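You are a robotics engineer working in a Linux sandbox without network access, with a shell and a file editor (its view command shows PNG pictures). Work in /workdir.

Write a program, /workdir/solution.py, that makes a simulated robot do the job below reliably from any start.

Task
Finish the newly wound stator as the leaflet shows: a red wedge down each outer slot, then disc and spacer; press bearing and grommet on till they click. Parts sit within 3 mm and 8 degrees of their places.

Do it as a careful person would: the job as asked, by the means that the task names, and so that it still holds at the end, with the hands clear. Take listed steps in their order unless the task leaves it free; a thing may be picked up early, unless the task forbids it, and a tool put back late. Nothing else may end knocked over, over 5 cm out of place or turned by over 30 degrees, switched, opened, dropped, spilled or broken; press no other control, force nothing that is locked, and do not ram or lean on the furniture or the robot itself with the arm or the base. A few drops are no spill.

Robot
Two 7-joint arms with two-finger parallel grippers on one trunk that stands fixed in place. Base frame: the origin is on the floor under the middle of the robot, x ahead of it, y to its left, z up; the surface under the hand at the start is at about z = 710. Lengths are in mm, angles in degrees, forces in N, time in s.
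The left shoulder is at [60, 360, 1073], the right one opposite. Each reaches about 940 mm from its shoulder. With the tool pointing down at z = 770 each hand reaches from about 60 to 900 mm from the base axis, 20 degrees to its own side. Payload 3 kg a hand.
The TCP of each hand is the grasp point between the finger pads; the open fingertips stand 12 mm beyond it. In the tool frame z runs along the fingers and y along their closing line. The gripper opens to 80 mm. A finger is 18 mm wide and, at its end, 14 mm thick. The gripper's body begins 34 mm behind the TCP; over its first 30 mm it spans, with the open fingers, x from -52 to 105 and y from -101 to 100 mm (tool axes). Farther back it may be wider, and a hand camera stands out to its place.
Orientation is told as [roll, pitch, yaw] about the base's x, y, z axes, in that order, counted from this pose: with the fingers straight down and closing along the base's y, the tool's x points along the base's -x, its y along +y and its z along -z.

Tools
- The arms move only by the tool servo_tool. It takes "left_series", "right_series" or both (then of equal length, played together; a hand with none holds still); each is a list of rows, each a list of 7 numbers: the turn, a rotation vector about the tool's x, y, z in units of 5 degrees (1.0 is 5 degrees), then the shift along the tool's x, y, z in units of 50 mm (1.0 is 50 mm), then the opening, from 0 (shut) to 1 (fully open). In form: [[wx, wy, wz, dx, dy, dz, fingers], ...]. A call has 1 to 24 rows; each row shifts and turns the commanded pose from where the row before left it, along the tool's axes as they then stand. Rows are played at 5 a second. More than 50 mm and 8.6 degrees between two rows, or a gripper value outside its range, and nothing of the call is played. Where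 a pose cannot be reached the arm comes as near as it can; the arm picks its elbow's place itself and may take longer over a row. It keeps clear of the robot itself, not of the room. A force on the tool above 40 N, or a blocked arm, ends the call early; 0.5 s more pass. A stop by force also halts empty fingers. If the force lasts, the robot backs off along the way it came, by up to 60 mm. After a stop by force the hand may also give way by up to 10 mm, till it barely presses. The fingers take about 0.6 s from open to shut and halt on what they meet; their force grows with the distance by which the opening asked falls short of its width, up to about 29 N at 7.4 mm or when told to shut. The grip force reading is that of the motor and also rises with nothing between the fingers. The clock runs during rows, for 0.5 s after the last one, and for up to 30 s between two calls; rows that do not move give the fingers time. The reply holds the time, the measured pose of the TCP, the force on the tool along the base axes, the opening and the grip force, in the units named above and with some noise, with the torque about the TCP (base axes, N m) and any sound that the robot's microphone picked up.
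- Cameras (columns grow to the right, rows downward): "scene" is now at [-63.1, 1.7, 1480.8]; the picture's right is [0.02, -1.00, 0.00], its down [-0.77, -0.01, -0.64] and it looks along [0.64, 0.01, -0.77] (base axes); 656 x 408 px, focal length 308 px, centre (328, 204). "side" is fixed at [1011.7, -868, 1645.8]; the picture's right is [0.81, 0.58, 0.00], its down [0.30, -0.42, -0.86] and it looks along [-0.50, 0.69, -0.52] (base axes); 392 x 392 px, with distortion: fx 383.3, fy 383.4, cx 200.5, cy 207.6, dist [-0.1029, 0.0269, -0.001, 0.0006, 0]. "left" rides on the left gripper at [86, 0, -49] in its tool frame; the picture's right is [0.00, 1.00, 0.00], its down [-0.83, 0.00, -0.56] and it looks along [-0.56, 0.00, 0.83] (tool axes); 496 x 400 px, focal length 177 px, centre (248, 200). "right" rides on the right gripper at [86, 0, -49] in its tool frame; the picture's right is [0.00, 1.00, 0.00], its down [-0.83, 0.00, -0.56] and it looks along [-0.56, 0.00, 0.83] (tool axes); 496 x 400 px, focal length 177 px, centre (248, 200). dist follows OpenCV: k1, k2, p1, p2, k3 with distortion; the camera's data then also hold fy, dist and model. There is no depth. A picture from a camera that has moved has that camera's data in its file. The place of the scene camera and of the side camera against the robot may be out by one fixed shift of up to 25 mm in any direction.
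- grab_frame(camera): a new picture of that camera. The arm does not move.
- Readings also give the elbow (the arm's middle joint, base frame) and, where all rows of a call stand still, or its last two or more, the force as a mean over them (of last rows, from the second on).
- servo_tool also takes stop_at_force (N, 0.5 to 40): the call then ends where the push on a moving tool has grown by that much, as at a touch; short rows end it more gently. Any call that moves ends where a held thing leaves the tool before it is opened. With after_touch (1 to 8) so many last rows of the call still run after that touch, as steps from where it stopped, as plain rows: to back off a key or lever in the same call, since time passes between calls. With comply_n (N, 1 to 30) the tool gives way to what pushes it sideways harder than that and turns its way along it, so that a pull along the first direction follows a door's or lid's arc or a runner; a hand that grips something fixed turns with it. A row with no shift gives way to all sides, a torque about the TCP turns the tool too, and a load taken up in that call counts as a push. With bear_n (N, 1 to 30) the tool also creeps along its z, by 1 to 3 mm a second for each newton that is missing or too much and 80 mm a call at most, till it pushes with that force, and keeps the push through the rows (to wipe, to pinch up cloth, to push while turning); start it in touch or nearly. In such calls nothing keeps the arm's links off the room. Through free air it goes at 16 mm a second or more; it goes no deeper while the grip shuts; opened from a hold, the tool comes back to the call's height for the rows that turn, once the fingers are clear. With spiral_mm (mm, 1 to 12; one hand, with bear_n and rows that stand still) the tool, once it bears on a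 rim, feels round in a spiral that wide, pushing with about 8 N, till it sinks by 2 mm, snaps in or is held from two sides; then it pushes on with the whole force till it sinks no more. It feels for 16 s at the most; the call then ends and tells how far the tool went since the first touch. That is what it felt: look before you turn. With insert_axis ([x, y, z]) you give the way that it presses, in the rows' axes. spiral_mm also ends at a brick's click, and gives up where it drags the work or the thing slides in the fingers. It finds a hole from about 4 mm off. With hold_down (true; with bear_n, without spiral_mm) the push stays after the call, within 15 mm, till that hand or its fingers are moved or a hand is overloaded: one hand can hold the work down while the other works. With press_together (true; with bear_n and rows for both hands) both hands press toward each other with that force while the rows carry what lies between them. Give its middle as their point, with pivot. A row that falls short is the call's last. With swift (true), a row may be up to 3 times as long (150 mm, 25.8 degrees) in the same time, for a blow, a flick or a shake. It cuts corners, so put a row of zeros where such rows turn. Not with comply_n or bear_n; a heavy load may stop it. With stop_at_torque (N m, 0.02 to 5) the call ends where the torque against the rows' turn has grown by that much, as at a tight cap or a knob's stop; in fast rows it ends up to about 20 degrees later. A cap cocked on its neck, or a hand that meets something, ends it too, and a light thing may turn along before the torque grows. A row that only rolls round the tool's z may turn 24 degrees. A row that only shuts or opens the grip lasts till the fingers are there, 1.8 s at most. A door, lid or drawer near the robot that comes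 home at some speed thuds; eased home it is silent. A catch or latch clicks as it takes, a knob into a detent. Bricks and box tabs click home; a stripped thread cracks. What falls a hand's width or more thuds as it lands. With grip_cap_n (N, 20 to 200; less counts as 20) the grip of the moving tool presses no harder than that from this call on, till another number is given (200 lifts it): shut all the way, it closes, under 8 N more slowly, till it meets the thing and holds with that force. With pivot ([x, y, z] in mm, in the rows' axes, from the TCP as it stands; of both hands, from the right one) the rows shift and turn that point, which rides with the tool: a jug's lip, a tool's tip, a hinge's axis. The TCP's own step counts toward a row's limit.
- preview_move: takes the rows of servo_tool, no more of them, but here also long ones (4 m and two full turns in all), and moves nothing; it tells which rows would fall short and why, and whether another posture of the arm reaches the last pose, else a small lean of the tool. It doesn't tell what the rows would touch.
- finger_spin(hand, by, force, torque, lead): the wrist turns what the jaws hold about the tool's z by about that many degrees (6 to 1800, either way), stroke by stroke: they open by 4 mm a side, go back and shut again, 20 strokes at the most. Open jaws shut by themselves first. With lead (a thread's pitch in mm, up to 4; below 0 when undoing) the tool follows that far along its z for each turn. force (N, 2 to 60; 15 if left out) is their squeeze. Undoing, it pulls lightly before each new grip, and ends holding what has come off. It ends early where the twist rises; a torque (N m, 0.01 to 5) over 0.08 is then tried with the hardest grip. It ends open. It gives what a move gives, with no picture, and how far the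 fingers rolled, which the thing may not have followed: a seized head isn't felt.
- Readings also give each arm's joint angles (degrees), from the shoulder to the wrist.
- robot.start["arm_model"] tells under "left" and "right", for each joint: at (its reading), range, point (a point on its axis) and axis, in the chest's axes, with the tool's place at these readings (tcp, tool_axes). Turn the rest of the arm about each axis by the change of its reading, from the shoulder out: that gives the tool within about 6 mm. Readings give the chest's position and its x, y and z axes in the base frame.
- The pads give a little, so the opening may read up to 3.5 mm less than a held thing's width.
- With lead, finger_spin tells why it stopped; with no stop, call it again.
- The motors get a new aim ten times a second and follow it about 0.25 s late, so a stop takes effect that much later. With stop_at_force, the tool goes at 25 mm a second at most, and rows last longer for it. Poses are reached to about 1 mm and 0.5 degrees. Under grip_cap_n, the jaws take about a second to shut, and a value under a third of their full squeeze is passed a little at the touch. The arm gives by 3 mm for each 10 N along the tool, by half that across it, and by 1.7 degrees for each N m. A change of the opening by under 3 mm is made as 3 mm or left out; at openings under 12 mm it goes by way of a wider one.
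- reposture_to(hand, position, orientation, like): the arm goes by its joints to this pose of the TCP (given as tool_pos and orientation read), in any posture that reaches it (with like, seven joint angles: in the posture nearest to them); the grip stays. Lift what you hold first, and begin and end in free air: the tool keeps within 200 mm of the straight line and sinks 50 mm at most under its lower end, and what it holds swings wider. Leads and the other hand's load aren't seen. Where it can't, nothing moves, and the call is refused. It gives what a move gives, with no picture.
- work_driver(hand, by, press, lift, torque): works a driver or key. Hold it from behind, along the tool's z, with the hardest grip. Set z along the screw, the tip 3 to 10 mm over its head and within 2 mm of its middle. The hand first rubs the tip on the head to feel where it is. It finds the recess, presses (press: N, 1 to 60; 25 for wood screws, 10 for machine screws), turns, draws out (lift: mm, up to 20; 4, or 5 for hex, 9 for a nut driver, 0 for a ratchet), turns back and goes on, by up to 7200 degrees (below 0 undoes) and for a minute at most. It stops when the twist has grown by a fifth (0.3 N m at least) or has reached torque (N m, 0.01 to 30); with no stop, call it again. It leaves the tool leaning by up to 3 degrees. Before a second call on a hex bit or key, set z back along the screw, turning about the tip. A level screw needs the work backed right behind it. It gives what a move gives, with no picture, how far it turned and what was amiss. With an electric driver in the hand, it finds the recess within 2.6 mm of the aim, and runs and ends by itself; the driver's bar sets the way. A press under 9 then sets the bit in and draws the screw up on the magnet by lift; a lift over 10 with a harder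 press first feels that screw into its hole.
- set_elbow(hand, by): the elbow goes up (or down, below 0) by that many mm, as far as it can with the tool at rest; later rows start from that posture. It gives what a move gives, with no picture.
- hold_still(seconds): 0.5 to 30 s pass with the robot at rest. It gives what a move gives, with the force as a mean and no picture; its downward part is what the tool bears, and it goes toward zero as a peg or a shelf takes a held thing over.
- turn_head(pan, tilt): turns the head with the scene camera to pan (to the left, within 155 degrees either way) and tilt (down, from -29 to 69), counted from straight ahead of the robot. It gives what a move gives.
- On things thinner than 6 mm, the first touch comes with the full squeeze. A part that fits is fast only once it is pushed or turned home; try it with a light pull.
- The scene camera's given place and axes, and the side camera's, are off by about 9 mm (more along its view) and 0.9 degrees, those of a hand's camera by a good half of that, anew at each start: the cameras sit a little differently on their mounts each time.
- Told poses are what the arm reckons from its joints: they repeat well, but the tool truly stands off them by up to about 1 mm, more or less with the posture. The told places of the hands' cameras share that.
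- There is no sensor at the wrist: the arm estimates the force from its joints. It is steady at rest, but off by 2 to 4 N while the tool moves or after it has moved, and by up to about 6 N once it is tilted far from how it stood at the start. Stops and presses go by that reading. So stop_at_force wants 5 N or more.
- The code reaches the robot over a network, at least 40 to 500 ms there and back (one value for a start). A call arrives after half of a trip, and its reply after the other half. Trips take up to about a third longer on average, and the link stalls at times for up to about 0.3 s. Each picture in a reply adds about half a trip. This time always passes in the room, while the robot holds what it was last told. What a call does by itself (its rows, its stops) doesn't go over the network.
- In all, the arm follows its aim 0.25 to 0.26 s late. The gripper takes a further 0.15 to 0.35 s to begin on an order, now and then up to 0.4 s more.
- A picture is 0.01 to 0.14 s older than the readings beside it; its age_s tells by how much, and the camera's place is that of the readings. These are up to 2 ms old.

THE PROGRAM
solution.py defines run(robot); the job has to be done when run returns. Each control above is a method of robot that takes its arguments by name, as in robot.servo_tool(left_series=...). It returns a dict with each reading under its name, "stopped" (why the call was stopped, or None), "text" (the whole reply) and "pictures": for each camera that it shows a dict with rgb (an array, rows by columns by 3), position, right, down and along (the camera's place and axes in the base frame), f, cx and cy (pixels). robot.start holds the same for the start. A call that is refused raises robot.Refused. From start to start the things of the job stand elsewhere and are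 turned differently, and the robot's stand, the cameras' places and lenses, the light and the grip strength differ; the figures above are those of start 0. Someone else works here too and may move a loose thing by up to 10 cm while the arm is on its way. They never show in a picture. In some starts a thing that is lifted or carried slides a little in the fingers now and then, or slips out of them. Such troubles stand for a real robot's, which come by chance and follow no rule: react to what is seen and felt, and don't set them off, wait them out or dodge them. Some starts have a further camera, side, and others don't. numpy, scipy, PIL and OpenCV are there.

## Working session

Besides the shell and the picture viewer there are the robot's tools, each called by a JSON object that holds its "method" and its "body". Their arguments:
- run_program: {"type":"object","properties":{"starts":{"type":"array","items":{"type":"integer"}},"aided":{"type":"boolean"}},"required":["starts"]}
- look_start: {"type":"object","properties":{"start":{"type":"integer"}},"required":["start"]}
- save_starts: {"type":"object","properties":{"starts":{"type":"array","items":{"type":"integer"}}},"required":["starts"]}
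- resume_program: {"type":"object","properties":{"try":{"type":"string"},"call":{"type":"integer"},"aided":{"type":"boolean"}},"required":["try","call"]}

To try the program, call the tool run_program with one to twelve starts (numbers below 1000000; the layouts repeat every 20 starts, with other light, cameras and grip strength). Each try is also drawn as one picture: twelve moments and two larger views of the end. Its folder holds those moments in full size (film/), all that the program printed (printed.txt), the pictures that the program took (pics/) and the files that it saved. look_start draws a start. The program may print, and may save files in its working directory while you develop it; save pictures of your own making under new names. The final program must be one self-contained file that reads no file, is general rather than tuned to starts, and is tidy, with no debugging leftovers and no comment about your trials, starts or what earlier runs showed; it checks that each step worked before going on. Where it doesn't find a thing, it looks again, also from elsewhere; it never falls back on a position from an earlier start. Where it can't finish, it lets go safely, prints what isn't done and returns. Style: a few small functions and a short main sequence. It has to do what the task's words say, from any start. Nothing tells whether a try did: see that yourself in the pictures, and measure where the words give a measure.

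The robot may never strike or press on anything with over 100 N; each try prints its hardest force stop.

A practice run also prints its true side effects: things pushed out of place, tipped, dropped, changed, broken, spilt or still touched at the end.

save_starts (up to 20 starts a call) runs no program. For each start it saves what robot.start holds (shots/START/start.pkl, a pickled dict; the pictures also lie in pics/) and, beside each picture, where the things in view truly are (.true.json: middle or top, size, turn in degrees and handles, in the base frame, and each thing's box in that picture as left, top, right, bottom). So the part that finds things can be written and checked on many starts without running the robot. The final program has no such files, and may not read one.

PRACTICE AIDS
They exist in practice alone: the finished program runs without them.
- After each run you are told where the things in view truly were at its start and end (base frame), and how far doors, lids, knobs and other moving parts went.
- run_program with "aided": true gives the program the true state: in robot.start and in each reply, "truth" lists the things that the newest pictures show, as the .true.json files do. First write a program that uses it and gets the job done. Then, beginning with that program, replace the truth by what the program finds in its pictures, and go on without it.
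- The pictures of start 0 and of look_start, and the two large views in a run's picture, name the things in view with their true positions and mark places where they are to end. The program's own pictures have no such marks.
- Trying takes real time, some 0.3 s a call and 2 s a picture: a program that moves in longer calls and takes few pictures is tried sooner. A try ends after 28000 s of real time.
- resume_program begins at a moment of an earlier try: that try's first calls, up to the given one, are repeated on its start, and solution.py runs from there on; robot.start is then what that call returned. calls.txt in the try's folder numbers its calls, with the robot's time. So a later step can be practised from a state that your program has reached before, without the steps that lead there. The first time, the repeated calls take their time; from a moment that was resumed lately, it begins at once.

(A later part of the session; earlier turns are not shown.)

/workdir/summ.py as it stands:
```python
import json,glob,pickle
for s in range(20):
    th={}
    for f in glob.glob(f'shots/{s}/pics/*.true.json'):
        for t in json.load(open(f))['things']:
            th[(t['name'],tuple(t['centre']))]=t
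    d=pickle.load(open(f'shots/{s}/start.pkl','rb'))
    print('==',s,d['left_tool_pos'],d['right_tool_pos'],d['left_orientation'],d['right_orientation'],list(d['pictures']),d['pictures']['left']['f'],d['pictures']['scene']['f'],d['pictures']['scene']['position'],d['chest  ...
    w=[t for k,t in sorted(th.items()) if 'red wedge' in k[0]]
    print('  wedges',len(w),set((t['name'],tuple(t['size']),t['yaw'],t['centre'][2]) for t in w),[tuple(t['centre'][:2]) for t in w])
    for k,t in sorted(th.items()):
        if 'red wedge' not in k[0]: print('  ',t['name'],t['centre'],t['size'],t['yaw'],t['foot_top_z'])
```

View /tmp/m1.png

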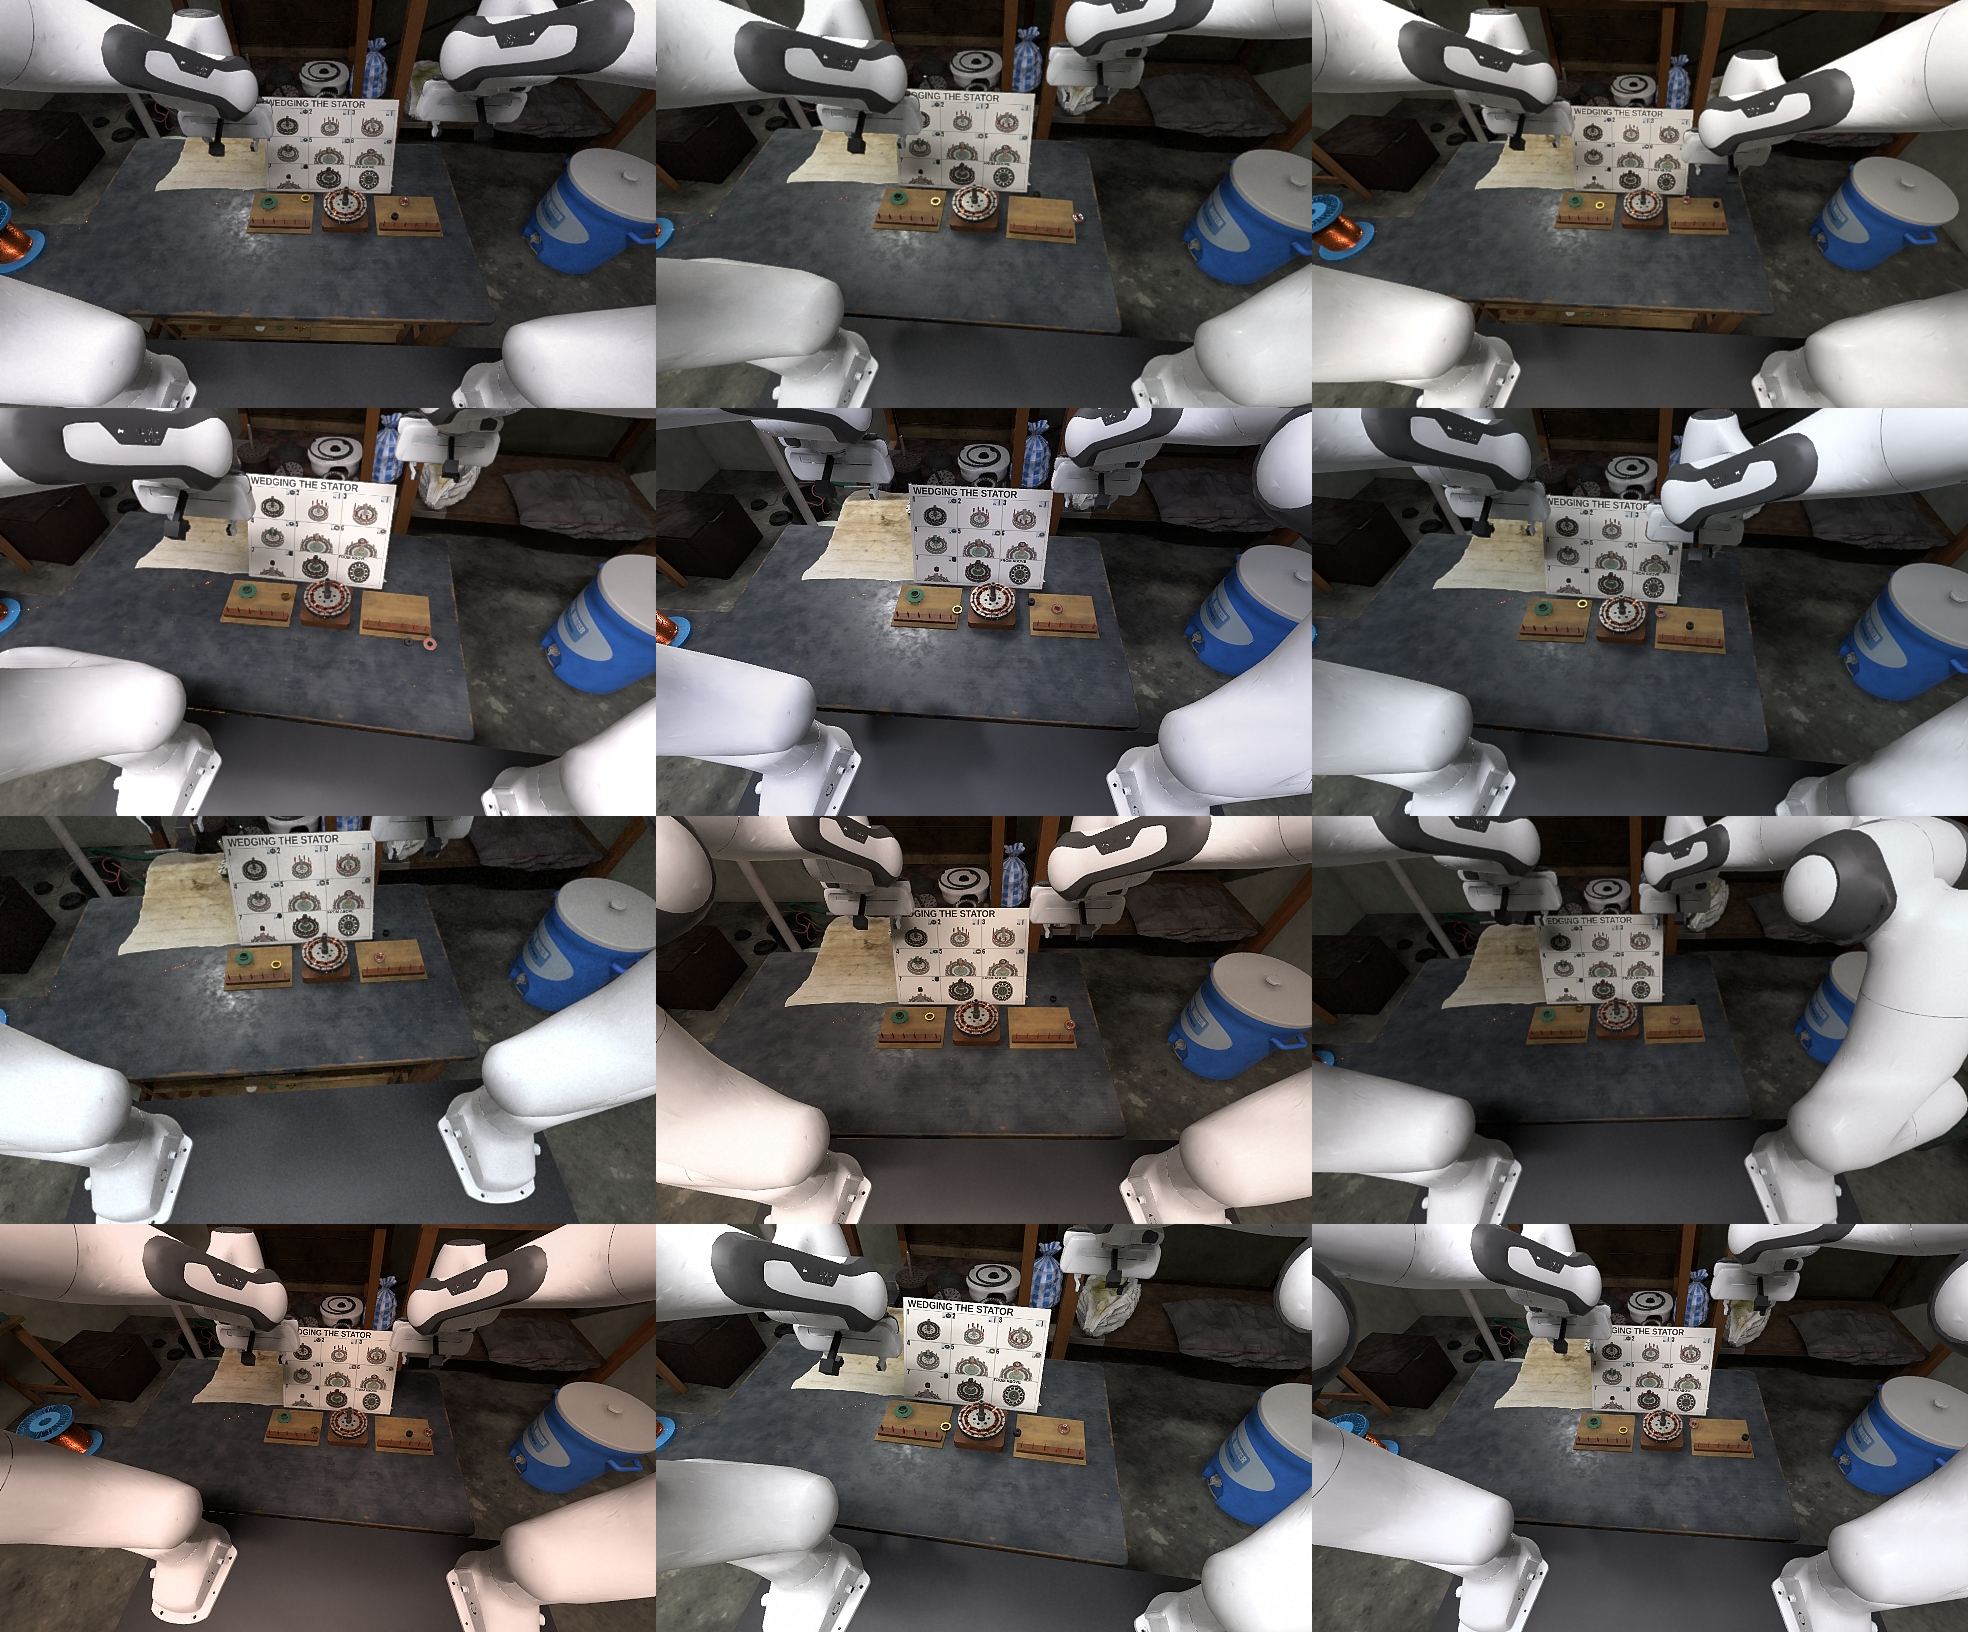

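```bash
cd /workdir; sed -i "s/t\['centre'\],t\['size'\],t\['yaw'\],t\['foot_top_z'\]/t['centre'],t.get('yaw'),'tilt',t.get('tilt'),t.get('foot_top_z')/; s/tuple(t\['size'\]),t\['yaw'\]/tuple(t.get('size',[])),t.get('yaw')/" summ.py; python3 summ.py | sed -n '28,400p' | cut -c1-230
```

```text
   orange sealed bearing [623.0, -157.0, 723.0] -79.0 tilt 0 [718.0, 729.0]
   wedge and bearing board [562.0, -189.0, 720.0] -89.0 tilt 0 [710.0, 730.0]
   wedge and disc board [565.0, 200.0, 720.0] -90.0 tilt 0 [710.0, 730.0]
   wedging block [565.0, 0.0, 730.0] -90.0 tilt 0 [710.0, 750.0]
== 3 [409.1, 320.8, 1073.3] [640.9, -129.9, 1080.1] [0.0, 0.0, 0.0] [0.0, 0.0, -0.1] ['scene', 'right', 'left', 'side'] 176.9 323.3 [ -68.3   11.7 1475.5] [0.2, -0.0, 1073.1] [7.0, 53.3]
  wedges 8 {('long red wedge', (2.0, 8.0, 34.0), -88.0, 735.0), ('long red wedge', (2.0, 8.0, 34.0), -90.0, 735.0)} [(458.0, 251.0), (459.0, 219.0), (463.0, -180.0), (463.0, -148.0), (463.0, -116.0), (463.0, -84.0), (463.0, -52.0)
   black grommet [423.0, -135.0, 721.0] -76.0 tilt 23 [709.0, 733.0]
   brass spacer [537.0, 229.0, 723.0] -3.0 tilt 0 [718.0, 728.0]
   green insulating disc [539.0, 347.0, 731.0] -88.0 tilt 0 [726.0, 736.0]
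   newly wound stator [515.0, 100.0, 781.0] -90.0 tilt 0 [725.0, 838.0]
   orange sealed bearing [423.0, -192.0, 720.0] -174.0 tilt 17 [709.0, 731.0]
   stator leaflet [706.0, 152.0, 844.0] -90.0 tilt 0 [711.0, 976.0]
   wedge and bearing board [515.0, -100.0, 720.0] -90.0 tilt 0 [710.0, 730.0]
   wedge and disc board [509.0, 301.0, 720.0] -88.0 tilt 0 [710.0, 730.0]
== 4 [534.7, 316.7, 1091.9] [649.6, -231.5, 1012.6] [0.0, 0.0, -0.1] [0.0, 0.1, 0.1] ['scene', 'right', 'left', 'side'] 176.9 310.4 [ -67.5    6.3 1475.9] [-0.1, -0.1, 1072.9] [3.7, 53.1]
  wedges 2 {('long red wedge', (2.0, 8.0, 34.0), -90.0, 735.0)} [(463.0, 120.0), (463.0, 152.0)]
   black grommet [546.0, -121.0, 725.0] 148.0 tilt 0 [718.0, 733.0]
   brass spacer [500.0, 106.0, 723.0] 25.0 tilt 0 [718.0, 728.0]
   copper wire [630.0, 483.0, 718.0] None tilt None None
   green insulating disc [547.0, 245.0, 731.0] -90.0 tilt 0 [726.0, 736.0]
   newly wound stator [515.0, 0.0, 781.0] -90.0 tilt 0 [725.0, 838.0]
   orange sealed bearing [524.0, -199.0, 723.0] 122.0 tilt 0 [718.0, 729.0]
   stator leaflet [706.0, 52.0, 844.0] -90.0 tilt 0 [711.0, 976.0]
   wedge and bearing board [509.0, -216.0, 720.0] -90.0 tilt 0 [710.0, 730.0]
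   wedge and disc board [515.0, 200.0, 720.0] -90.0 tilt 0 [710.0, 730.0]
   wedging block [515.0, 0.0, 730.0] -90.0 tilt 0 [710.0, 750.0]
== 5 [505.3, 339.6, 1049.4] [518.4, -66.0, 1007.7] [0.0, 0.0, 0.0] [0.0, 0.0, 0.0] ['scene', 'right', 'left', 'side'] 176.9 322.5 [ -64.1    9.4 1479.9] [-0.1, -0.0, 1073.1] [5.4, 50.7]
  wedges 10 {('long red wedge', (2.0, 8.0, 34.0), -90.0, 735.0), ('long red wedge', (2.0, 8.0, 34.0), -87.0, 735.0)} [(458.0, 317.0), (459.0, 285.0), (461.0, 253.0), (462.0, 221.0), (463.0, -180.0), (463.0, -148.0), (463.0, -116.0
   black grommet [518.0, -99.0, 725.0] -127.0 tilt 0 [718.0, 733.0]
   brass spacer [570.0, 234.0, 723.0] -77.0 tilt 0 [718.0, 728.0]
   green insulating disc [540.0, 349.0, 731.0] -87.0 tilt 0 [726.0, 736.0]
   newly wound stator [515.0, 100.0, 781.0] -90.0 tilt 0 [725.0, 838.0]
   orange sealed bearing [558.0, -11.0, 723.0] -140.0 tilt 0 [718.0, 729.0]
   wedge and bearing board [515.0, -100.0, 720.0] -90.0 tilt 0 [710.0, 730.0]
== 6 [633.1, 257.2, 1100.9] [584.3, -250.8, 1051.3] [0.0, 0.0, 0.0] [0.0, 0.0, 0.0] ['scene', 'right', 'left', 'side'] 176.9 321.2 [ -78.3   -6.2 1465.2] [-0.1, 0.1, 1073.2] [-4.2, 59.8]
  wedges 5 {('long red wedge', (2.0, 8.0, 34.0), -90.0, 735.0)} [(513.0, -170.0), (513.0, 70.0), (513.0, 102.0), (513.0, 134.0), (513.0, 166.0)]
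   black grommet [680.0, -257.0, 717.0] 45.0 tilt 180 [710.0, 725.0]
   brass spacer [563.0, 97.0, 723.0] 82.0 tilt 0 [718.0, 728.0]
   copper wire [680.0, 433.0, 718.0] None tilt None None
   green insulating disc [597.0, 195.0, 731.0] -90.0 tilt 0 [726.0, 736.0]
   newly wound stator [565.0, -50.0, 781.0] -90.0 tilt 0 [725.0, 838.0]
   orange sealed bearing [569.0, -217.0, 723.0] -131.0 tilt 0 [718.0, 729.0]
   stator leaflet [756.0, 2.0, 844.0] -90.0 tilt 0 [711.0, 976.0]
   wedge and bearing board [565.0, -250.0, 720.0] -90.0 tilt 0 [710.0, 730.0]
   wedge and disc board [565.0, 150.0, 720.0] -90.0 tilt 0 [710.0, 730.0]
   wedging block [565.0, -50.0, 730.0] -90.0 tilt 0 [710.0, 750.0]
== 7 [614.2, 298.7, 1020.8] [550.7, -177.0, 1040.2] [0.0, 0.0, 0.0] [-0.1, 0.1, -0.1] ['scene', 'right', 'left', 'side'] 176.9 306.5 [-6.5100e+01  5.0000e-01  1.4782e+03] [0.1, 0.0, 1073.0] [0.3, 51.7]
  wedges 6 {('long red wedge', (2.0, 8.0, 34.0), -90.0, 735.0)} [(463.0, -70.0), (463.0, 170.0), (463.0, 202.0), (463.0, 234.0), (463.0, 266.0), (463.0, 330.0)]
   black grommet [632.0, -205.0, 717.0] -135.0 tilt 180 [710.0, 725.0]
   brass spacer [547.0, 200.0, 723.0] -90.0 tilt 0 [718.0, 728.0]
   copper wire [630.0, 533.0, 718.0] None tilt None None
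   green insulating disc [547.0, 295.0, 731.0] -90.0 tilt 0 [726.0, 736.0]
   newly wound stator [515.0, 50.0, 781.0] -90.0 tilt 0 [725.0, 838.0]
   orange sealed bearing [516.0, -240.0, 723.0] 161.0 tilt 0 [718.0, 729.0]
   stator leaflet [706.0, 102.0, 844.0] -90.0 tilt 0 [711.0, 976.0]
   wedge and bearing board [515.0, -150.0, 720.0] -90.0 tilt 0 [710.0, 730.0]
   wedge and disc board [515.0, 250.0, 720.0] -90.0 tilt 0 [710.0, 730.0]
   wedging block [515.0, 50.0, 730.0] -90.0 tilt 0 [710.0, 750.0]
== 8 [540.6, 255.7, 1098.4] [682.5, -131.7, 999.8] [0.0, 0.0, 0.0] [0.0, 0.0, 0.0] ['scene', 'right', 'left', 'side'] 176.9 280.5 [ -66.6   -3.1 1476.6] [-0.1, -0.0, 1073.0] [-1.9, 52.6]
  wedges 6 {('long red wedge', (2.0, 8.0, 34.0), -89.0, 735.0)} [(454.0, -91.0), (454.0, -59.0), (455.0, -187.0), (455.0, -155.0), (455.0, -123.0), (456.0, -219.0)]
   black grommet [605.0, -222.0, 717.0] 148.0 tilt 0 [710.0, 725.0]
   brass spacer [577.0, 188.0, 723.0] -29.0 tilt 0 [718.0, 728.0]
   green insulating disc [547.0, 295.0, 731.0] -90.0 tilt 0 [726.0, 736.0]
   newly wound stator [515.0, 50.0, 781.0] -90.0 tilt 0 [725.0, 838.0]
   orange sealed bearing [516.0, -147.0, 723.0] -152.0 tilt 0 [718.0, 729.0]
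   red side cutters [931.0, 108.0, 719.0] 45.0 tilt 0 [711.0, 728.0]
   stator leaflet [706.0, 102.0, 844.0] -90.0 tilt 0 [711.0, 976.0]
   wedge and bearing board [507.0, -138.0, 720.0] -89.0 tilt 0 [710.0, 730.0]
   wedge and disc board [515.0, 250.0, 720.0] -90.0 tilt 0 [710.0, 730.0]
   wedging block [515.0, 50.0, 730.0] -90.0 tilt 0 [710.0, 750.0]
== 9 [487.8, 241.3, 1043.4] [554.3, -194.0, 1014.7] [0.0, 0.1, -0.1] [0.0, 0.1, 0.0] ['scene', 'right', 'left', 'side'] 176.9 255.9 [ -66.7   10.8 1477.2] [0.0, -0.1, 1073.0] [6.3, 52.3]
  wedges 7 {('long red wedge', (2.0, 8.0, 34.0), -90.0, 735.0)} [(463.0, -280.0), (463.0, -216.0), (463.0, -184.0), (463.0, -152.0), (463.0, -120.0), (463.0, 120.0), (463.0, 152.0)]
   black grommet [514.0, -222.0, 725.0] -108.0 tilt 0 [718.0, 733.0]
   brass spacer [500.0, 122.0, 723.0] 178.0 tilt 0 [718.0, 728.0]
   green insulating disc [547.0, 245.0, 731.0] -90.0 tilt 0 [726.0, 736.0]
   newly wound stator [515.0, 0.0, 781.0] -90.0 tilt 0 [725.0, 838.0]
   orange sealed bearing [527.0, -291.0, 723.0] -96.0 tilt 0 [718.0, 729.0]
   stator leaflet [706.0, 52.0, 844.0] -90.0 tilt 0 [711.0, 976.0]
   wedge and bearing board [515.0, -200.0, 720.0] -90.0 tilt 0 [710.0, 730.0]
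   wedge and disc board [515.0, 200.0, 720.0] -90.0 tilt 0 [710.0, 730.0]
   wedging block [515.0, 0.0, 730.0] -90.0 tilt 0 [710.0, 750.0]
== 10 [412.2, 344.3, 1023.8] [675.9, -153.1, 1091.1] [0.0, 0.1, 0.0] [0.0, 0.0, 0.0] ['scene', 'right', 'left', 'side'] 176.9 334.3 [ -66.3   14.  1478.2] [0.0, -0.2, 1072.9] [8.2, 51.7]
  wedges 4 {('long red wedge', (2.0, 8.0, 34.0), -90.0, 735.0)} [(463.0, -116.0), (463.0, -84.0), (463.0, -52.0), (463.0, -20.0)]
   black grommet [514.0, -5.0, 725.0] 70.0 tilt 0 [718.0, 733.0]
   brass spacer [505.0, 204.0, 723.0] 135.0 tilt 0 [718.0, 728.0]
   copper wire [630.0, 583.0, 718.0] None tilt None None
   green insulating disc [547.0, 345.0, 731.0] -90.0 tilt 0 [726.0, 736.0]
   newly wound stator [515.0, 100.0, 781.0] -90.0 tilt 0 [725.0, 838.0]
   orange sealed bearing [548.0, -139.0, 723.0] 124.0 tilt 0 [718.0, 729.0]
   stator leaflet [706.0, 152.0, 844.0] -90.0 tilt 0 [711.0, 976.0]
   wedge and bearing board [515.0, -100.0, 720.0] -90.0 tilt 0 [710.0, 730.0]
   wedge and disc board [515.0, 300.0, 720.0] -90.0 tilt 0 [710.0, 730.0]
   wedging block [515.0, 100.0, 730.0] -90.0 tilt 0 [710.0, 750.0]
== 11 [531.4, 242.8, 1049.5] [648.5, -201.1, 1098.6] [0.0, 0.0, 0.0] [0.0, 0.0, 0.0] ['scene', 'right', 'left', 'side'] 176.9 275.7 [ -65.9    8.2 1477.8] [-0.1, -0.2, 1072.9] [4.8, 51.9]
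  wedges 3 {('long red wedge', (2.0, 8.0, 34.0), -89.0, 735.0)} [(460.0, -153.0), (460.0, -121.0), (460.0, 117.0)]
   black grommet [510.0, -282.0, 725.0] 76.0 tilt 0 [718.0, 733.0]
   brass spacer [514.0, 135.0, 723.0] -6.0 tilt 0 [718.0, 728.0]
   copper wire [630.0, 483.0, 718.0] None tilt None None
   green insulating disc [542.0, 243.0, 731.0] -89.0 tilt 0 [726.0, 736.0]
   newly wound stator [515.0, 0.0, 781.0] -90.0 tilt 0 [725.0, 838.0]
   orange sealed bearing [556.0, -112.0, 723.0] -158.0 tilt 0 [718.0, 729.0]
   stator leaflet [706.0, 52.0, 844.0] -90.0 tilt 0 [711.0, 976.0]
   wedge and bearing board [513.0, -200.0, 720.0] -89.0 tilt 0 [710.0, 730.0]
   wedge and disc board [511.0, 198.0, 720.0] -89.0 tilt 0 [710.0, 730.0]
   wedging block [515.0, 0.0, 730.0] -90.0 tilt 0 [710.0, 750.0]
== 12 [516.2, 148.5, 1034.4] [491.4, -260.0, 1005.6] [0.0, 0.0, -0.1] [0.0, -0.1, -0.1] ['scene', 'right', 'left', 'side'] 176.9 301.5 [ -60.4  -13.3 1485.3] [-0.2, 0.0, 1073.0] [-7.3, 47.7]
  wedges 11 {('long red wedge', (2.0, 8.0, 34.0), -90.0, 735.0)} [(563.0, -330.0), (563.0, -298.0), (563.0, -266.0), (563.0, -234.0), (563.0, -202.0), (563.0, -170.0), (563.0, 70.0), (563.0, 102.0), (563.0, 134.0), (563.0, 166.0),
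   black grommet [527.0, -233.0, 722.0] 157.0 tilt 30 [708.0, 736.0]
   brass spacer [627.0, 75.0, 723.0] 78.0 tilt 0 [718.0, 728.0]
   green insulating disc [647.0, 195.0, 731.0] -90.0 tilt 0 [726.0, 736.0]
   orange sealed bearing [618.0, -228.0, 723.0] 16.0 tilt 0 [718.0, 729.0]
   wedge and bearing board [615.0, -250.0, 720.0] -90.0 tilt 0 [710.0, 730.0]
== 13 [625.4, 150.7, 1095.6] [588.1, -240.2, 1058.2] [0.0, 0.0, 0.0] [0.0, 0.0, 0.0] ['scene', 'right', 'left', 'side'] 176.9 275.5 [-6.6600e+01 -1.0000e-01  1.4765e+03] [-0.0, 0.0, 1073.0] [-0.1, 52.7]
  wedges 7 {('long red wedge', (2.0, 8.0, 34.0), -90.0, 735.0)} [(463.0, -330.0), (463.0, -234.0), (463.0, -202.0), (463.0, -170.0), (463.0, 70.0), (463.0, 102.0), (463.0, 134.0)]
   black grommet [585.0, -313.0, 725.0] -117.0 tilt 0 [718.0, 733.0]
   brass spacer [517.0, 70.0, 723.0] 133.0 tilt 0 [718.0, 728.0]
   green insulating disc [547.0, 195.0, 731.0] -90.0 tilt 0 [726.0, 736.0]
   newly wound stator [515.0, -50.0, 781.0] -90.0 tilt 0 [725.0, 838.0]
   orange sealed bearing [514.0, -274.0, 723.0] -13.0 tilt 0 [718.0, 729.0]
   stator leaflet [706.0, 2.0, 844.0] -90.0 tilt 0 [711.0, 976.0]
   wedge and bearing board [515.0, -250.0, 720.0] -90.0 tilt 0 [710.0, 730.0]
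   wedge and disc board [515.0, 150.0, 720.0] -90.0 tilt 0 [710.0, 730.0]
   wedging block [515.0, -50.0, 730.0] -90.0 tilt 0 [710.0, 750.0]
== 14 [468.9, 289.8, 1043.6] [557.6, -181.4, 1059.2] [0.0, 0.0, 0.0] [0.0, 0.0, 0.0] ['scene', 'right', 'left', 'side'] 176.9 325.5 [ -63.3    8.5 1480.9] [-0.1, 0.1, 1073.0] [4.8, 50.2]
  wedges 10 {('long red wedge', (2.0, 8.0, 34.0), -90.0, 735.0), ('long red wedge', (2.0, 8.0, 34.0), -89.0, 735.0)} [(509.0, -95.0), (509.0, -63.0), (510.0, -191.0), (510.0, -159.0), (510.0, -127.0), (511.0, -223.0), (513.0, 170.
   black grommet [475.0, -177.0, 722.0] -158.0 tilt 32 [708.0, 736.0]
   brass spacer [598.0, 170.0, 723.0] -78.0 tilt 0 [718.0, 728.0]
   green insulating disc [597.0, 295.0, 731.0] -90.0 tilt 0 [726.0, 736.0]
   orange sealed bearing [568.0, -131.0, 723.0] -8.0 tilt 0 [718.0, 729.0]
   wedge and bearing board [562.0, -142.0, 720.0] -89.0 tilt 0 [710.0, 730.0]
   wedge and disc board [565.0, 250.0, 720.0] -90.0 tilt 0 [710.0, 730.0]
== 15 [479.6, 73.2, 1018.9] [487.9, -323.3, 1002.0] [0.0, 0.0, 0.0] [0.0, 0.0, -0.1] ['scene', 'right', 'left', 'side'] 176.9 305.2 [ -65.9   -5.8 1477.6] [0.1, 0.0, 1073.0] [-3.4, 52.1]
  wedges 9 {('long red wedge', (2.0, 8.0, 34.0), -90.0, 735.0)} [(463.0, -348.0), (463.0, -316.0), (463.0, -284.0), (463.0, -252.0), (463.0, -220.0), (463.0, 20.0), (463.0, 52.0), (463.0, 84.0), (463.0, 116.0)]
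   black grommet [517.0, -307.0, 725.0] 178.0 tilt 0 [718.0, 733.0]
   brass spacer [572.0, 14.0, 723.0] -73.0 tilt 0 [718.0, 728.0]
   green insulating disc [547.0, 145.0, 731.0] -90.0 tilt 0 [726.0, 736.0]
   newly wound stator [515.0, -100.0, 781.0] -90.0 tilt 0 [725.0, 838.0]
   orange sealed bearing [531.0, -361.0, 723.0] -148.0 tilt 0 [718.0, 729.0]
   wedge and bearing board [515.0, -300.0, 720.0] -90.0 tilt 0 [710.0, 730.0]
   wedge and disc board [515.0, 100.0, 720.0] -90.0 tilt 0 [710.0, 730.0]
== 16 [629.6, 140.2, 1059.6] [536.3, -364.3, 1037.9] [0.0, 0.1, 0.0] [0.0, 0.0, 0.0] ['scene', 'right', 'left', 'side'] 176.9 251.9 [ -62.5   -3.6 1481.5] [0.2, -0.2, 1073.0] [-2.1, 49.8]
  wedges 5 {('long red wedge', (2.0, 8.0, 34.0), -90.0, 735.0)} [(513.0, -252.0), (513.0, -220.0), (513.0, 20.0), (513.0, 52.0), (513.0, 84.0)]
   black grommet [601.0, -383.0, 725.0] 41.0 tilt 0 [718.0, 733.0]
   brass spacer [561.0, 45.0, 723.0] 130.0 tilt 0 [718.0, 728.0]
   copper wire [680.0, 383.0, 718.0] None tilt None None
   green insulating disc [597.0, 145.0, 731.0] -90.0 tilt 0 [726.0, 736.0]
   newly wound stator [565.0, -100.0, 781.0] -90.0 tilt 0 [725.0, 838.0]
   orange sealed bearing [565.0, -324.0, 723.0] -179.0 tilt 0 [718.0, 729.0]
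   stator leaflet [756.0, -48.0, 844.0] -90.0 tilt 0 [711.0, 976.0]
   wedge and bearing board [565.0, -300.0, 720.0] -90.0 tilt 0 [710.0, 730.0]
   wedge and disc board [565.0, 100.0, 720.0] -90.0 tilt 0 [710.0, 730.0]
   wedging block [565.0, -100.0, 730.0] -90.0 tilt 0 [710.0, 750.0]
== 17 [592.0, 325.1, 1097.3] [570.5, -197.5, 1016.5] [0.0, 0.0, -0.1] [0.0, 0.0, 0.0] ['scene', 'right', 'left', 'side'] 176.9 293.3 [ -66.8    9.9 1476.9] [0.1, 0.0, 1072.9] [5.8, 52.5]
  wedges 5 {('long red wedge', (2.0, 8.0, 34.0), -90.0, 735.0), ('long red wedge', (2.0, 8.0, 34.0), -93.0, 735.0)} [(501.0, -294.0), (510.0, -134.0), (513.0, 120.0), (513.0, 152.0), (513.0, 184.0)]
   black grommet [615.0, -167.0, 725.0] -41.0 tilt 0 [718.0, 733.0]
   brass spacer [565.0, 155.0, 723.0] -112.0 tilt 0 [718.0, 728.0]
   copper wire [680.0, 483.0, 718.0] None tilt None None
   green insulating disc [597.0, 245.0, 731.0] -90.0 tilt 0 [726.0, 736.0]
   newly wound stator [565.0, 0.0, 781.0] -90.0 tilt 0 [725.0, 838.0]
   orange sealed bearing [554.0, -165.0, 723.0] 132.0 tilt 0 [718.0, 729.0]
   stator leaflet [756.0, 52.0, 844.0] -90.0 tilt 0 [711.0, 976.0]
   wedge and bearing board [558.0, -216.0, 720.0] -93.0 tilt 0 [710.0, 730.0]
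   wedge and disc board [565.0, 200.0, 720.0] -90.0 tilt 0 [710.0, 730.0]
   wedging block [565.0, 0.0, 730.0] -90.0 tilt 0 [710.0, 750.0]
== 18 [435.6, 290.6, 1052.4] [661.9, -138.4, 1053.2] [0.0, 0.0, 0.0] [0.0, 0.0, 0.0] ['scene', 'right', 'left', 'side'] 176.9 327.4 [ -66.9    6.7 1476.5] [0.0, -0.2, 1073.0] [3.9, 52.7]
  wedges 5 {('long red wedge', (2.0, 8.0, 34.0), -90.0, 735.0)} [(463.0, -198.0), (463.0, -166.0), (463.0, -134.0), (463.0, -102.0), (463.0, -70.0)]
   black grommet [424.0, -65.0, 721.0] -163.0 tilt 24 [709.0, 734.0]
   brass spacer [563.0, 160.0, 723.0] 140.0 tilt 0 [718.0, 728.0]
   green insulating disc [547.0, 295.0, 731.0] -90.0 tilt 0 [726.0, 736.0]
   newly wound stator [515.0, 50.0, 781.0] -90.0 tilt 0 [725.0, 838.0]
   orange sealed bearing [594.0, -167.0, 723.0] -83.0 tilt 0 [718.0, 729.0]
   stator leaflet [706.0, 102.0, 844.0] -90.0 tilt 0 [711.0, 976.0]
   wedge and bearing board [515.0, -150.0, 720.0] -90.0 tilt 0 [710.0, 730.0]
   wedge and disc board [515.0, 250.0, 720.0] -90.0 tilt 0 [710.0, 730.0]
   wedging block [515.0, 50.0, 730.0] -90.0 tilt 0 [710.0, 750.0]
== 19 [530.9, 214.7, 1005.3] [597.1, -285.4, 1085.9] [0.0, 0.1, 0.0] [0.0, 0.0, 0.0] ['scene', 'right', 'left', 'side'] 176.9 315.3 [ -61.5   -2.9 1482.7] [-0.0, 0.1, 1073.1] [-1.7, 49.1]
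  wedges 9 {('long red wedge', (2.0, 8.0, 34.0), -91.0, 735.0), ('long red wedge', (2.0, 8.0, 34.0), -86.0, 735.0)} [(500.0, -119.0), (502.0, -151.0), (502.0, 117.0), (502.0, 149.0), (503.0, 181.0), (504.0, -183.0), (507.0, -214.0
   black grommet [596.0, -100.0, 725.0] 2.0 tilt 0 [718.0, 733.0]
   brass spacer [586.0, 145.0, 723.0] -91.0 tilt 0 [718.0, 728.0]
   green insulating disc [589.0, 240.0, 731.0] -91.0 tilt 0 [726.0, 736.0]
   newly wound stator [565.0, 0.0, 781.0] -90.0 tilt 0 [725.0, 838.0]
   orange sealed bearing [641.0, -202.0, 722.0] 161.0 tilt 27 [707.0, 737.0]
   stator leaflet [756.0, 52.0, 844.0] -90.0 tilt 0 [711.0, 976.0]
   wedge and disc board [556.0, 195.0, 720.0] -91.0 tilt 0 [710.0, 730.0]
```

View /tmp/m2.png

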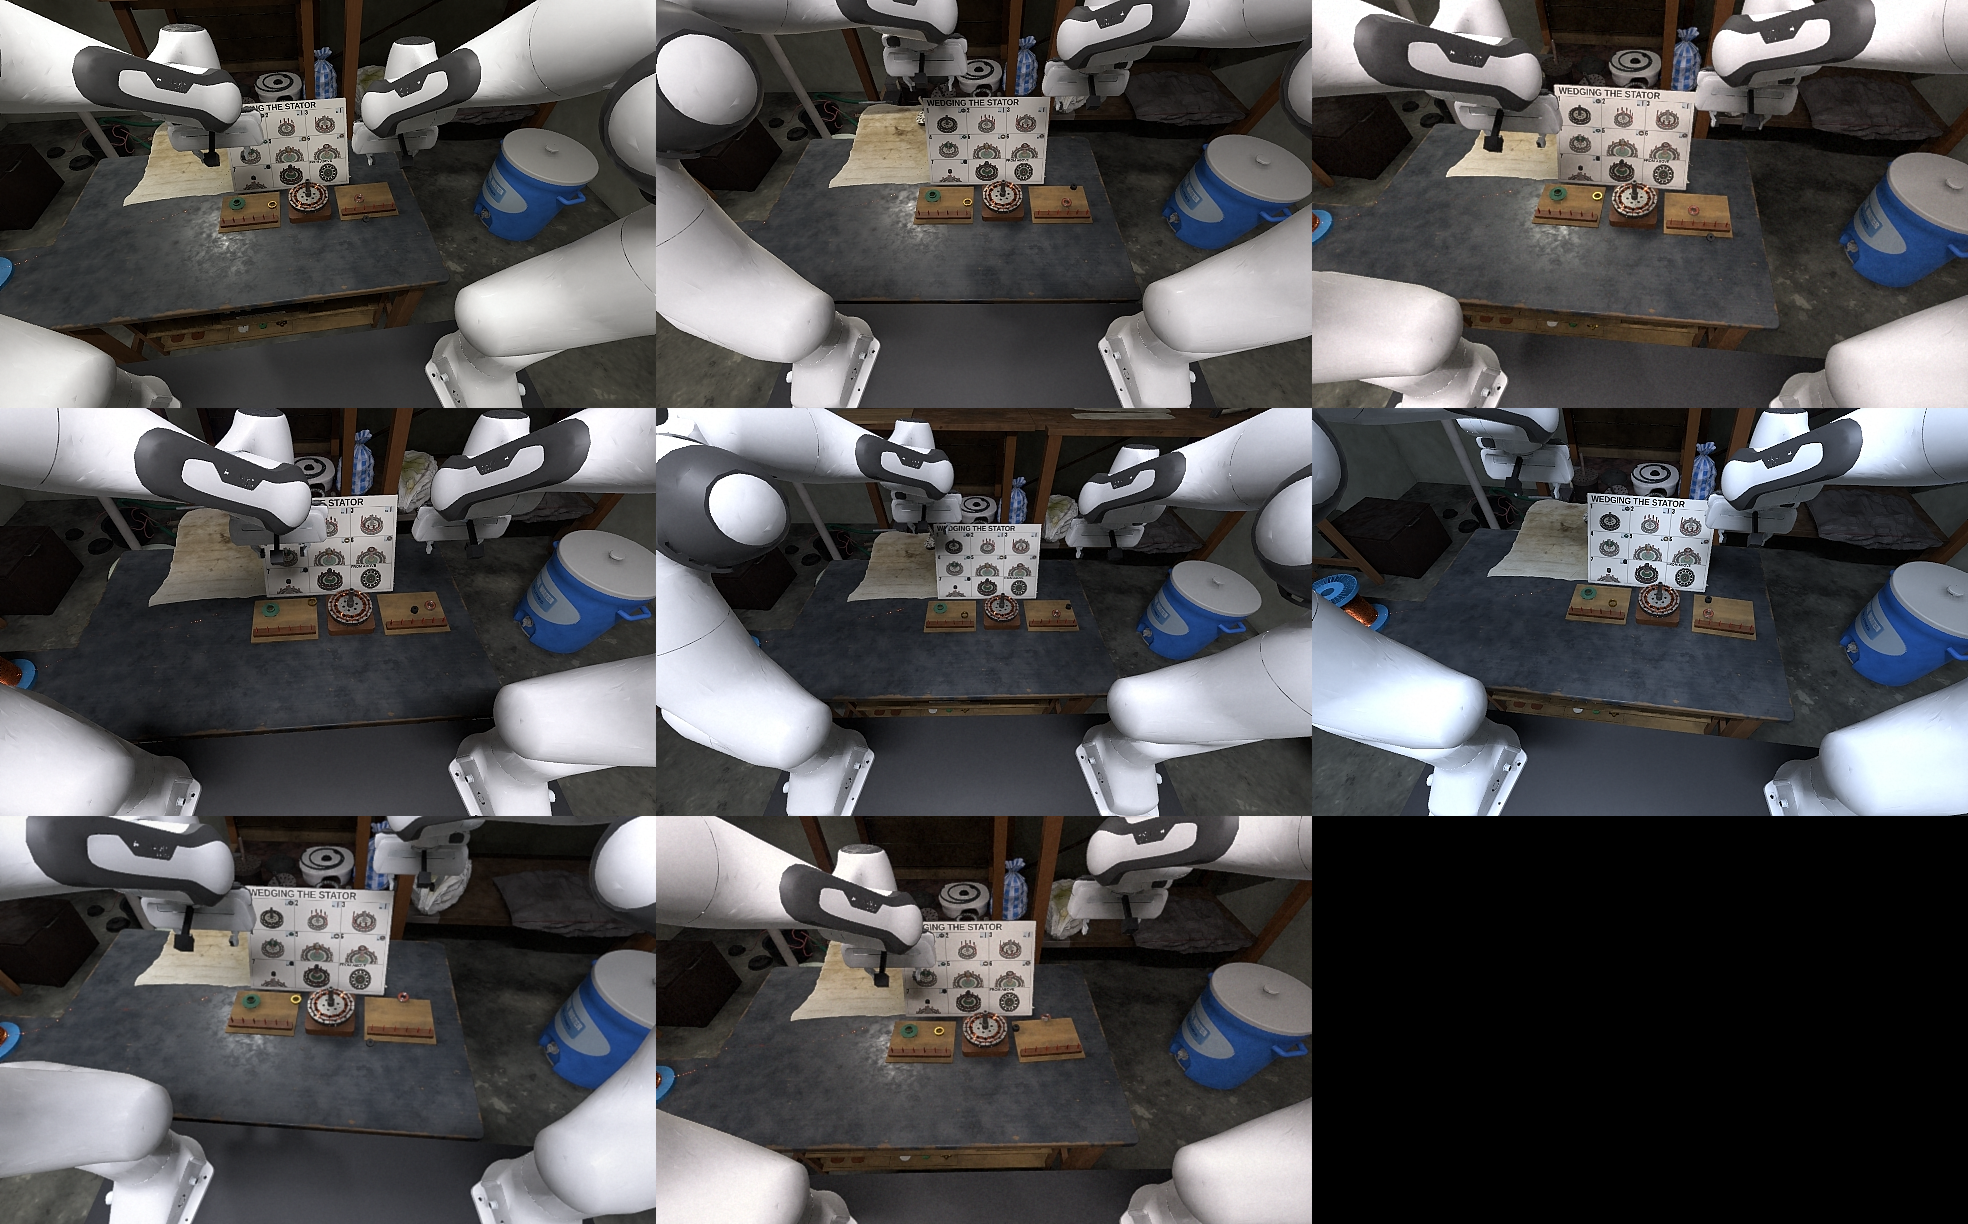

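{"method": "look_start", "body": {"start": 6}}

```text
time_s: 0.0
left_tool_pos: [633.1, 257.2, 1100.9]
left_orientation: [0.0, 0.0, 0.0]
left_force: [0.0, 0.0, 0.0]
left_wrist_torque: [0.0, 0.0, 0.0]
left_grip_width: 80.1
left_finger_force: 0.1
left_joint angles: [7.3, 4.7, 2.9, 108.1, -0.3, 67.1, 10.3]
left_elbow: [167.0, 341.9, 1381.1]
right_tool_pos: [584.3, -250.8, 1051.3]
right_orientation: [0.0, 0.0, 0.0]
right_force: [0.0, 0.0, 0.0]
right_wrist_torque: [0.0, 0.0, 0.0]
right_grip_width: 80.1
right_finger_force: 0.1
right_joint angles: [7.2, -0.9, 4.6, 122.6, 0.1, 58.2, 11.7]
right_elbow: [136.0, -344.0, 1390.1]
chest position: [-0.1, 0.1, 1073.2]
chest axes: [[1.0, -0.0002, 0.0], [0.0002, 1.0, 0.0], [0.0, 0.0, 1.0]]
head pan, tilt: [-4.2, 59.8]
pictures: runs/002_start6/pics/000_scene.png, runs/002_start6/pics/000_right.png, runs/002_start6/pics/000_left.png, runs/002_start6/pics/000_side.png
```

```bash
cd /workdir; cat > solution.py <<'E'
import os, pickle
import numpy as np
from scipy.spatial.transform import Rotation as Rot
R0=np.diag([-1.,1.,-1.])
def ori(r,p,y): return Rot.from_euler('xyz',[r,p,y],degrees=True).as_matrix()@R0
class Arm:
    def __init__(s,robot,side):
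        s.r=robot; s.side=side; s.last=robot.start; s.g=1.0
    @property
    def p(s): return np.array(s.last[s.side+'_tool_pos'])
    @property
    def R(s): return ori(*s.last[s.side+'_orientation'])
    def move(s,p,R=None,g=None,step=40,**kw):
        p=np.array(p,float); R=s.R if R is None else R
        if g is not None: s.g=g
        p0,Ra=s.p,s.R
        rv=Rot.from_matrix(Ra.T@R).as_rotvec()
        n=int(max(1,np.ceil(np.linalg.norm(p-p0)/step),np.ceil(np.degrees(np.linalg.norm(rv))/8)))
        rows=[]
        for i in range(n):
            Ri=Ra@Rot.from_rotvec(rv*i/n).as_matrix()
            rows.append([*(np.degrees(rv)/n/5),*(Ri.T@(p-p0)/n/50),s.g])
        for i in range(0,n,24):
            s.last=s.r.servo_tool(**{s.side+'_series':[[float(v) for v in r] for r in rows[i:i+24]]},**kw)
        print('move',s.side,np.round(p,1),'->',s.p,s.last[s.side+'_orientation'],s.last['stopped'],s.last[s.side+'_force'],s.last['time_s'],list(s.last.get('pictures',{})))
        return s.last
    def shot(s):
        r=s.r.grab_frame(camera=s.side)
        return r
def run(robot):
    print(os.getcwd(), os.listdir('.'))
    print([m for m in dir(robot) if not m.startswith('_')])
    L=Arm(robot,'left'); Rr=Arm(robot,'right')
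    L.move([500,330,1050])
    r=Rr.move([560,-50,1000])
    print(r['text']); print({k:v for k,v in r.items() if k not in('pictures','text')})
    r=Rr.shot(); print(r['text']); print(r.keys())
    Rr.move([580,0,950],ori(0,-20,0)); Rr.shot()
    for z,x in [(930,680),(860,640)]:
        for y in (-130,0,130):
            Rr.move([x,y,z],ori(0,-15,0)); Rr.shot()
    Rr.move([610,130,850],ori(0,0,0));Rr.shot()
    Rr.move([610,0,870],ori(0,0,0));Rr.shot()
    Rr.move([610,-130,850],ori(0,0,0));Rr.shot()
    Rr.move([565,-50,880],ori(0,0,0));Rr.shot()
    Rr.move([600,-50,880],ori(0,20,0));Rr.shot()
    Rr.move([565,-250,900],ori(0,0,0));Rr.shot()
    Rr.move([565,-250,800],ori(0,0,0));Rr.shot()
    Rr.move([513,-250,790],ori(0,0,0));Rr.shot()
    Rr.move([500,-300,1000],ori(0,0,0))
    L.move([565,150,900]);L.shot()
    L.move([565,150,800]);L.shot()
    L.move([597,195,770]);L.shot()
    L.move([565,200,1000])
E
```

```text
(no output)
```

{"method": "run_program", "body": {"starts": [0], "aided": true}}

```text
start 0: the program ran to its end; ended at 35 s after 41 calls; force stops 0; side effects: none; picture: runs/003_start0/film.png
truly, at the start (base frame, mm): long red wedge middle [513.0, 230.0, 735.0], turned -90.0 degrees; long red wedge middle [513.0, -170.0, 735.0], turned -90.0 degrees; long red wedge middle [513.0, 198.0, 735.0], turned -90.0 degrees; long red wedge middle [513.0, -202.0, 735.0], turned -90.0 degrees; long red wedge middle [513.0, 166.0, 735.0], turned -90.0 degrees; long red wedge middle [513.0, 134.0, 735.0], turned -90.0 degrees; long red wedge middle [513.0, 102.0, 735.0], turned -90.0 degrees; long red wedge middle [513.0, 70.0, 735.0], turned -90.0 degrees; green insulating disc middle [597.0, 195.0, 731.0], turned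 -90.0 degrees; brass spacer middle [620.0, 77.0, 723.0], turned 47.0 degrees; orange sealed bearing middle [614.0, -247.0, 723.0], turned -34.0 degrees; black grommet middle [553.0, -209.0, 725.0], turned 100.0 degrees; wedge and disc board middle [565.0, 150.0, 720.0], turned -90.0 degrees; wedge and bearing board middle [565.0, -250.0, 720.0], turned -90.0 degrees; newly wound stator middle [565.0, -50.0, 781.0], turned -90.0 degrees; stator leaflet middle [756.0, 2.0, 844.0], turned -90.0 degrees
truly, at the end (base frame, mm): long red wedge middle [513.0, 230.0, 735.0], turned -90.0 degrees; long red wedge middle [513.0, -170.0, 735.0], turned -90.0 degrees; long red wedge middle [513.0, 198.0, 735.0], turned -90.0 degrees; long red wedge middle [513.0, -202.0, 735.0], turned -90.0 degrees; long red wedge middle [513.0, 166.0, 735.0], turned -90.0 degrees; long red wedge middle [513.0, 134.0, 735.0], turned -90.0 degrees; long red wedge middle [513.0, 102.0, 735.0], turned -90.0 degrees; long red wedge middle [513.0, 70.0, 735.0], turned -90.0 degrees; green insulating disc middle [597.0, 195.0, 731.0], turned -90.0 degrees; brass spacer middle [620.0, 77.0, 723.0], turned 47.0 degrees; orange sealed bearing middle [614.0, -247.0, 723.0], turned -34.0 degrees; black grommet middle [553.0, -209.0, 725.0], turned 100.0 degrees; wedge and disc board middle [565.0, 150.0, 720.0], turned -90.0 degrees; wedge and bearing board middle [565.0, -250.0, 720.0], turned -90.0 degrees; stator leaflet middle [756.0, 2.0, 844.0], turned -90.0 degrees; newly wound stator middle [565.0, -50.0, 781.0], turned -90.0 degrees
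truly, parts that move: red side cutters handle turns from 0 (shut) to 38 (open) degrees: -0 at the start, -0 to -0 on the way, -0 at the end
 730.0], 'size': [140.0, 140.0, 40.0], 'yaw': -90.0, 'tilt': 0, 'foot_top_z': [710.0, 750.0]}, {'name': 'stator leaflet', 'centre': [756.0, 2.0, 844.0], 'size': [420.0, 193.0, 265.0], 'yaw': -90.0, 'tilt': 0, 'foot_top_z': [711.0, 976.0]}, {'name': 'wedge and disc board', 'centre': [565.0, 150.0, 720.0], 'size': [200.0, 160.0, 20.0], 'yaw': -90.0, 'tilt': 0, 'foot_top_z': [710.0, 730.0]}]}
taken
dict_keys(['stopped', 'text', 'taken', 'truth', 'pictures'])
move right [580.   0. 950.] -> [5.802e+02 3.000e-01 9.505e+02] [0.1, -19.8, 0.2] None [0.5, -0.4, 0.6] 4.4 []
move right [ 680. -130.  930.] -> [ 680.5 -131.3  929.8] [0.1, -15.2, -0.1] None [0.4, 0.2, 0.4] 6.1 []
move right [680.   0. 930.] -> [6.797e+02 8.000e-01 9.294e+02] [-0.2, -15.3, -0.1] None [1.1, 0.4, 0.6] 7.5 []
move right [680. 130. 930.] -> [680.3 129.7 931. ] [-0.1, -14.9, -0.2] None [0.8, -0.3, 0.4] 9.0 []
move right [ 640. -130.  860.] -> [ 640.6 -130.3  859. ] [0.5, -15.1, 0.5] None [0.3, 0.2, -0.5] 11.1 []
move right [640.   0. 860.] -> [641.7  -0.  859.5] [-0.4, -14.7, -0.3] None [1.3, -0.5, -0.2] 12.5 []
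move right [640. 130. 860.] -> [639.3 130.3 860.2] [0.1, -15.0, 0.1] None [1.1, -0.4, 0.4] 14.0 []
move right [610. 130. 850.] -> [610.  130.5 850.2] [-0.2, 0.0, -0.1] None [0.7, 0.6, -0.5] 15.1 []
move right [610.   0. 870.] -> [609.3   0.  868.8] [0.2, -0.2, 0.0] None [-0.2, 1.2, 0.4] 16.7 []
move right [ 610. -130.  850.] -> [ 610.8 -129.3  850.3] [-0.2, 0.2, 0.0] None [0.3, 1.1, -0.2] 19.0 []
move right [565. -50. 880.] -> [565.3 -51.9 880. ] [0.2, -0.1, 0.0] None [-0.8, 1.2, 0.2] 21.0 []
move right [600. -50. 880.] -> [599.9 -49.5 880.4] [-0.2, 20.0, 0.1] None [-0.3, 2.1, -0.9] 22.3 []
move right [ 565. -250.  900.] -> [ 564.2 -250.9  898.4] [0.2, 0.1, 0.0] None [1.0, 1.6, -0.4] 24.3 []
move right [ 565. -250.  800.] -> [ 565.3 -249.4  800.1] [0.2, 0.1, 0.1] None [-0.1, 1.6, 0.1] 25.5 []
move right [ 513. -250.  790.] -> [ 513.1 -249.4  790. ] [-0.2, -0.2, -0.1] None [0.9, 0.6, 0.0] 26.6 []
move right [ 500. -300. 1000.] -> [ 500.  -300.   999.9] [-0.2, -0.1, -0.1] None [0.7, 0.5, -0.5] 28.6 []
move left [565. 150. 900.] -> [565.3 149.6 898.8] [0.1, 0.1, 0.0] None [0.0, 0.6, 1.0] 30.6 []
move left [565. 150. 800.] -> [565.5 150.3 801.4] [0.0, 0.0, 0.0] None [0.4, 0.1, -0.1] 31.9 []
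move left [597. 195. 770.] -> [597.5 194.7 769.7] [-0.1, 0.1, -0.1] None [-0.2, 0.5, -0.8] 32.9 []
move left [ 565.  200. 1000.] -> [ 564.4  200.5 1000.1] [0.0, -0.1, 0.0] None [1.9, -0.5, 0.3] 34.8 []
```

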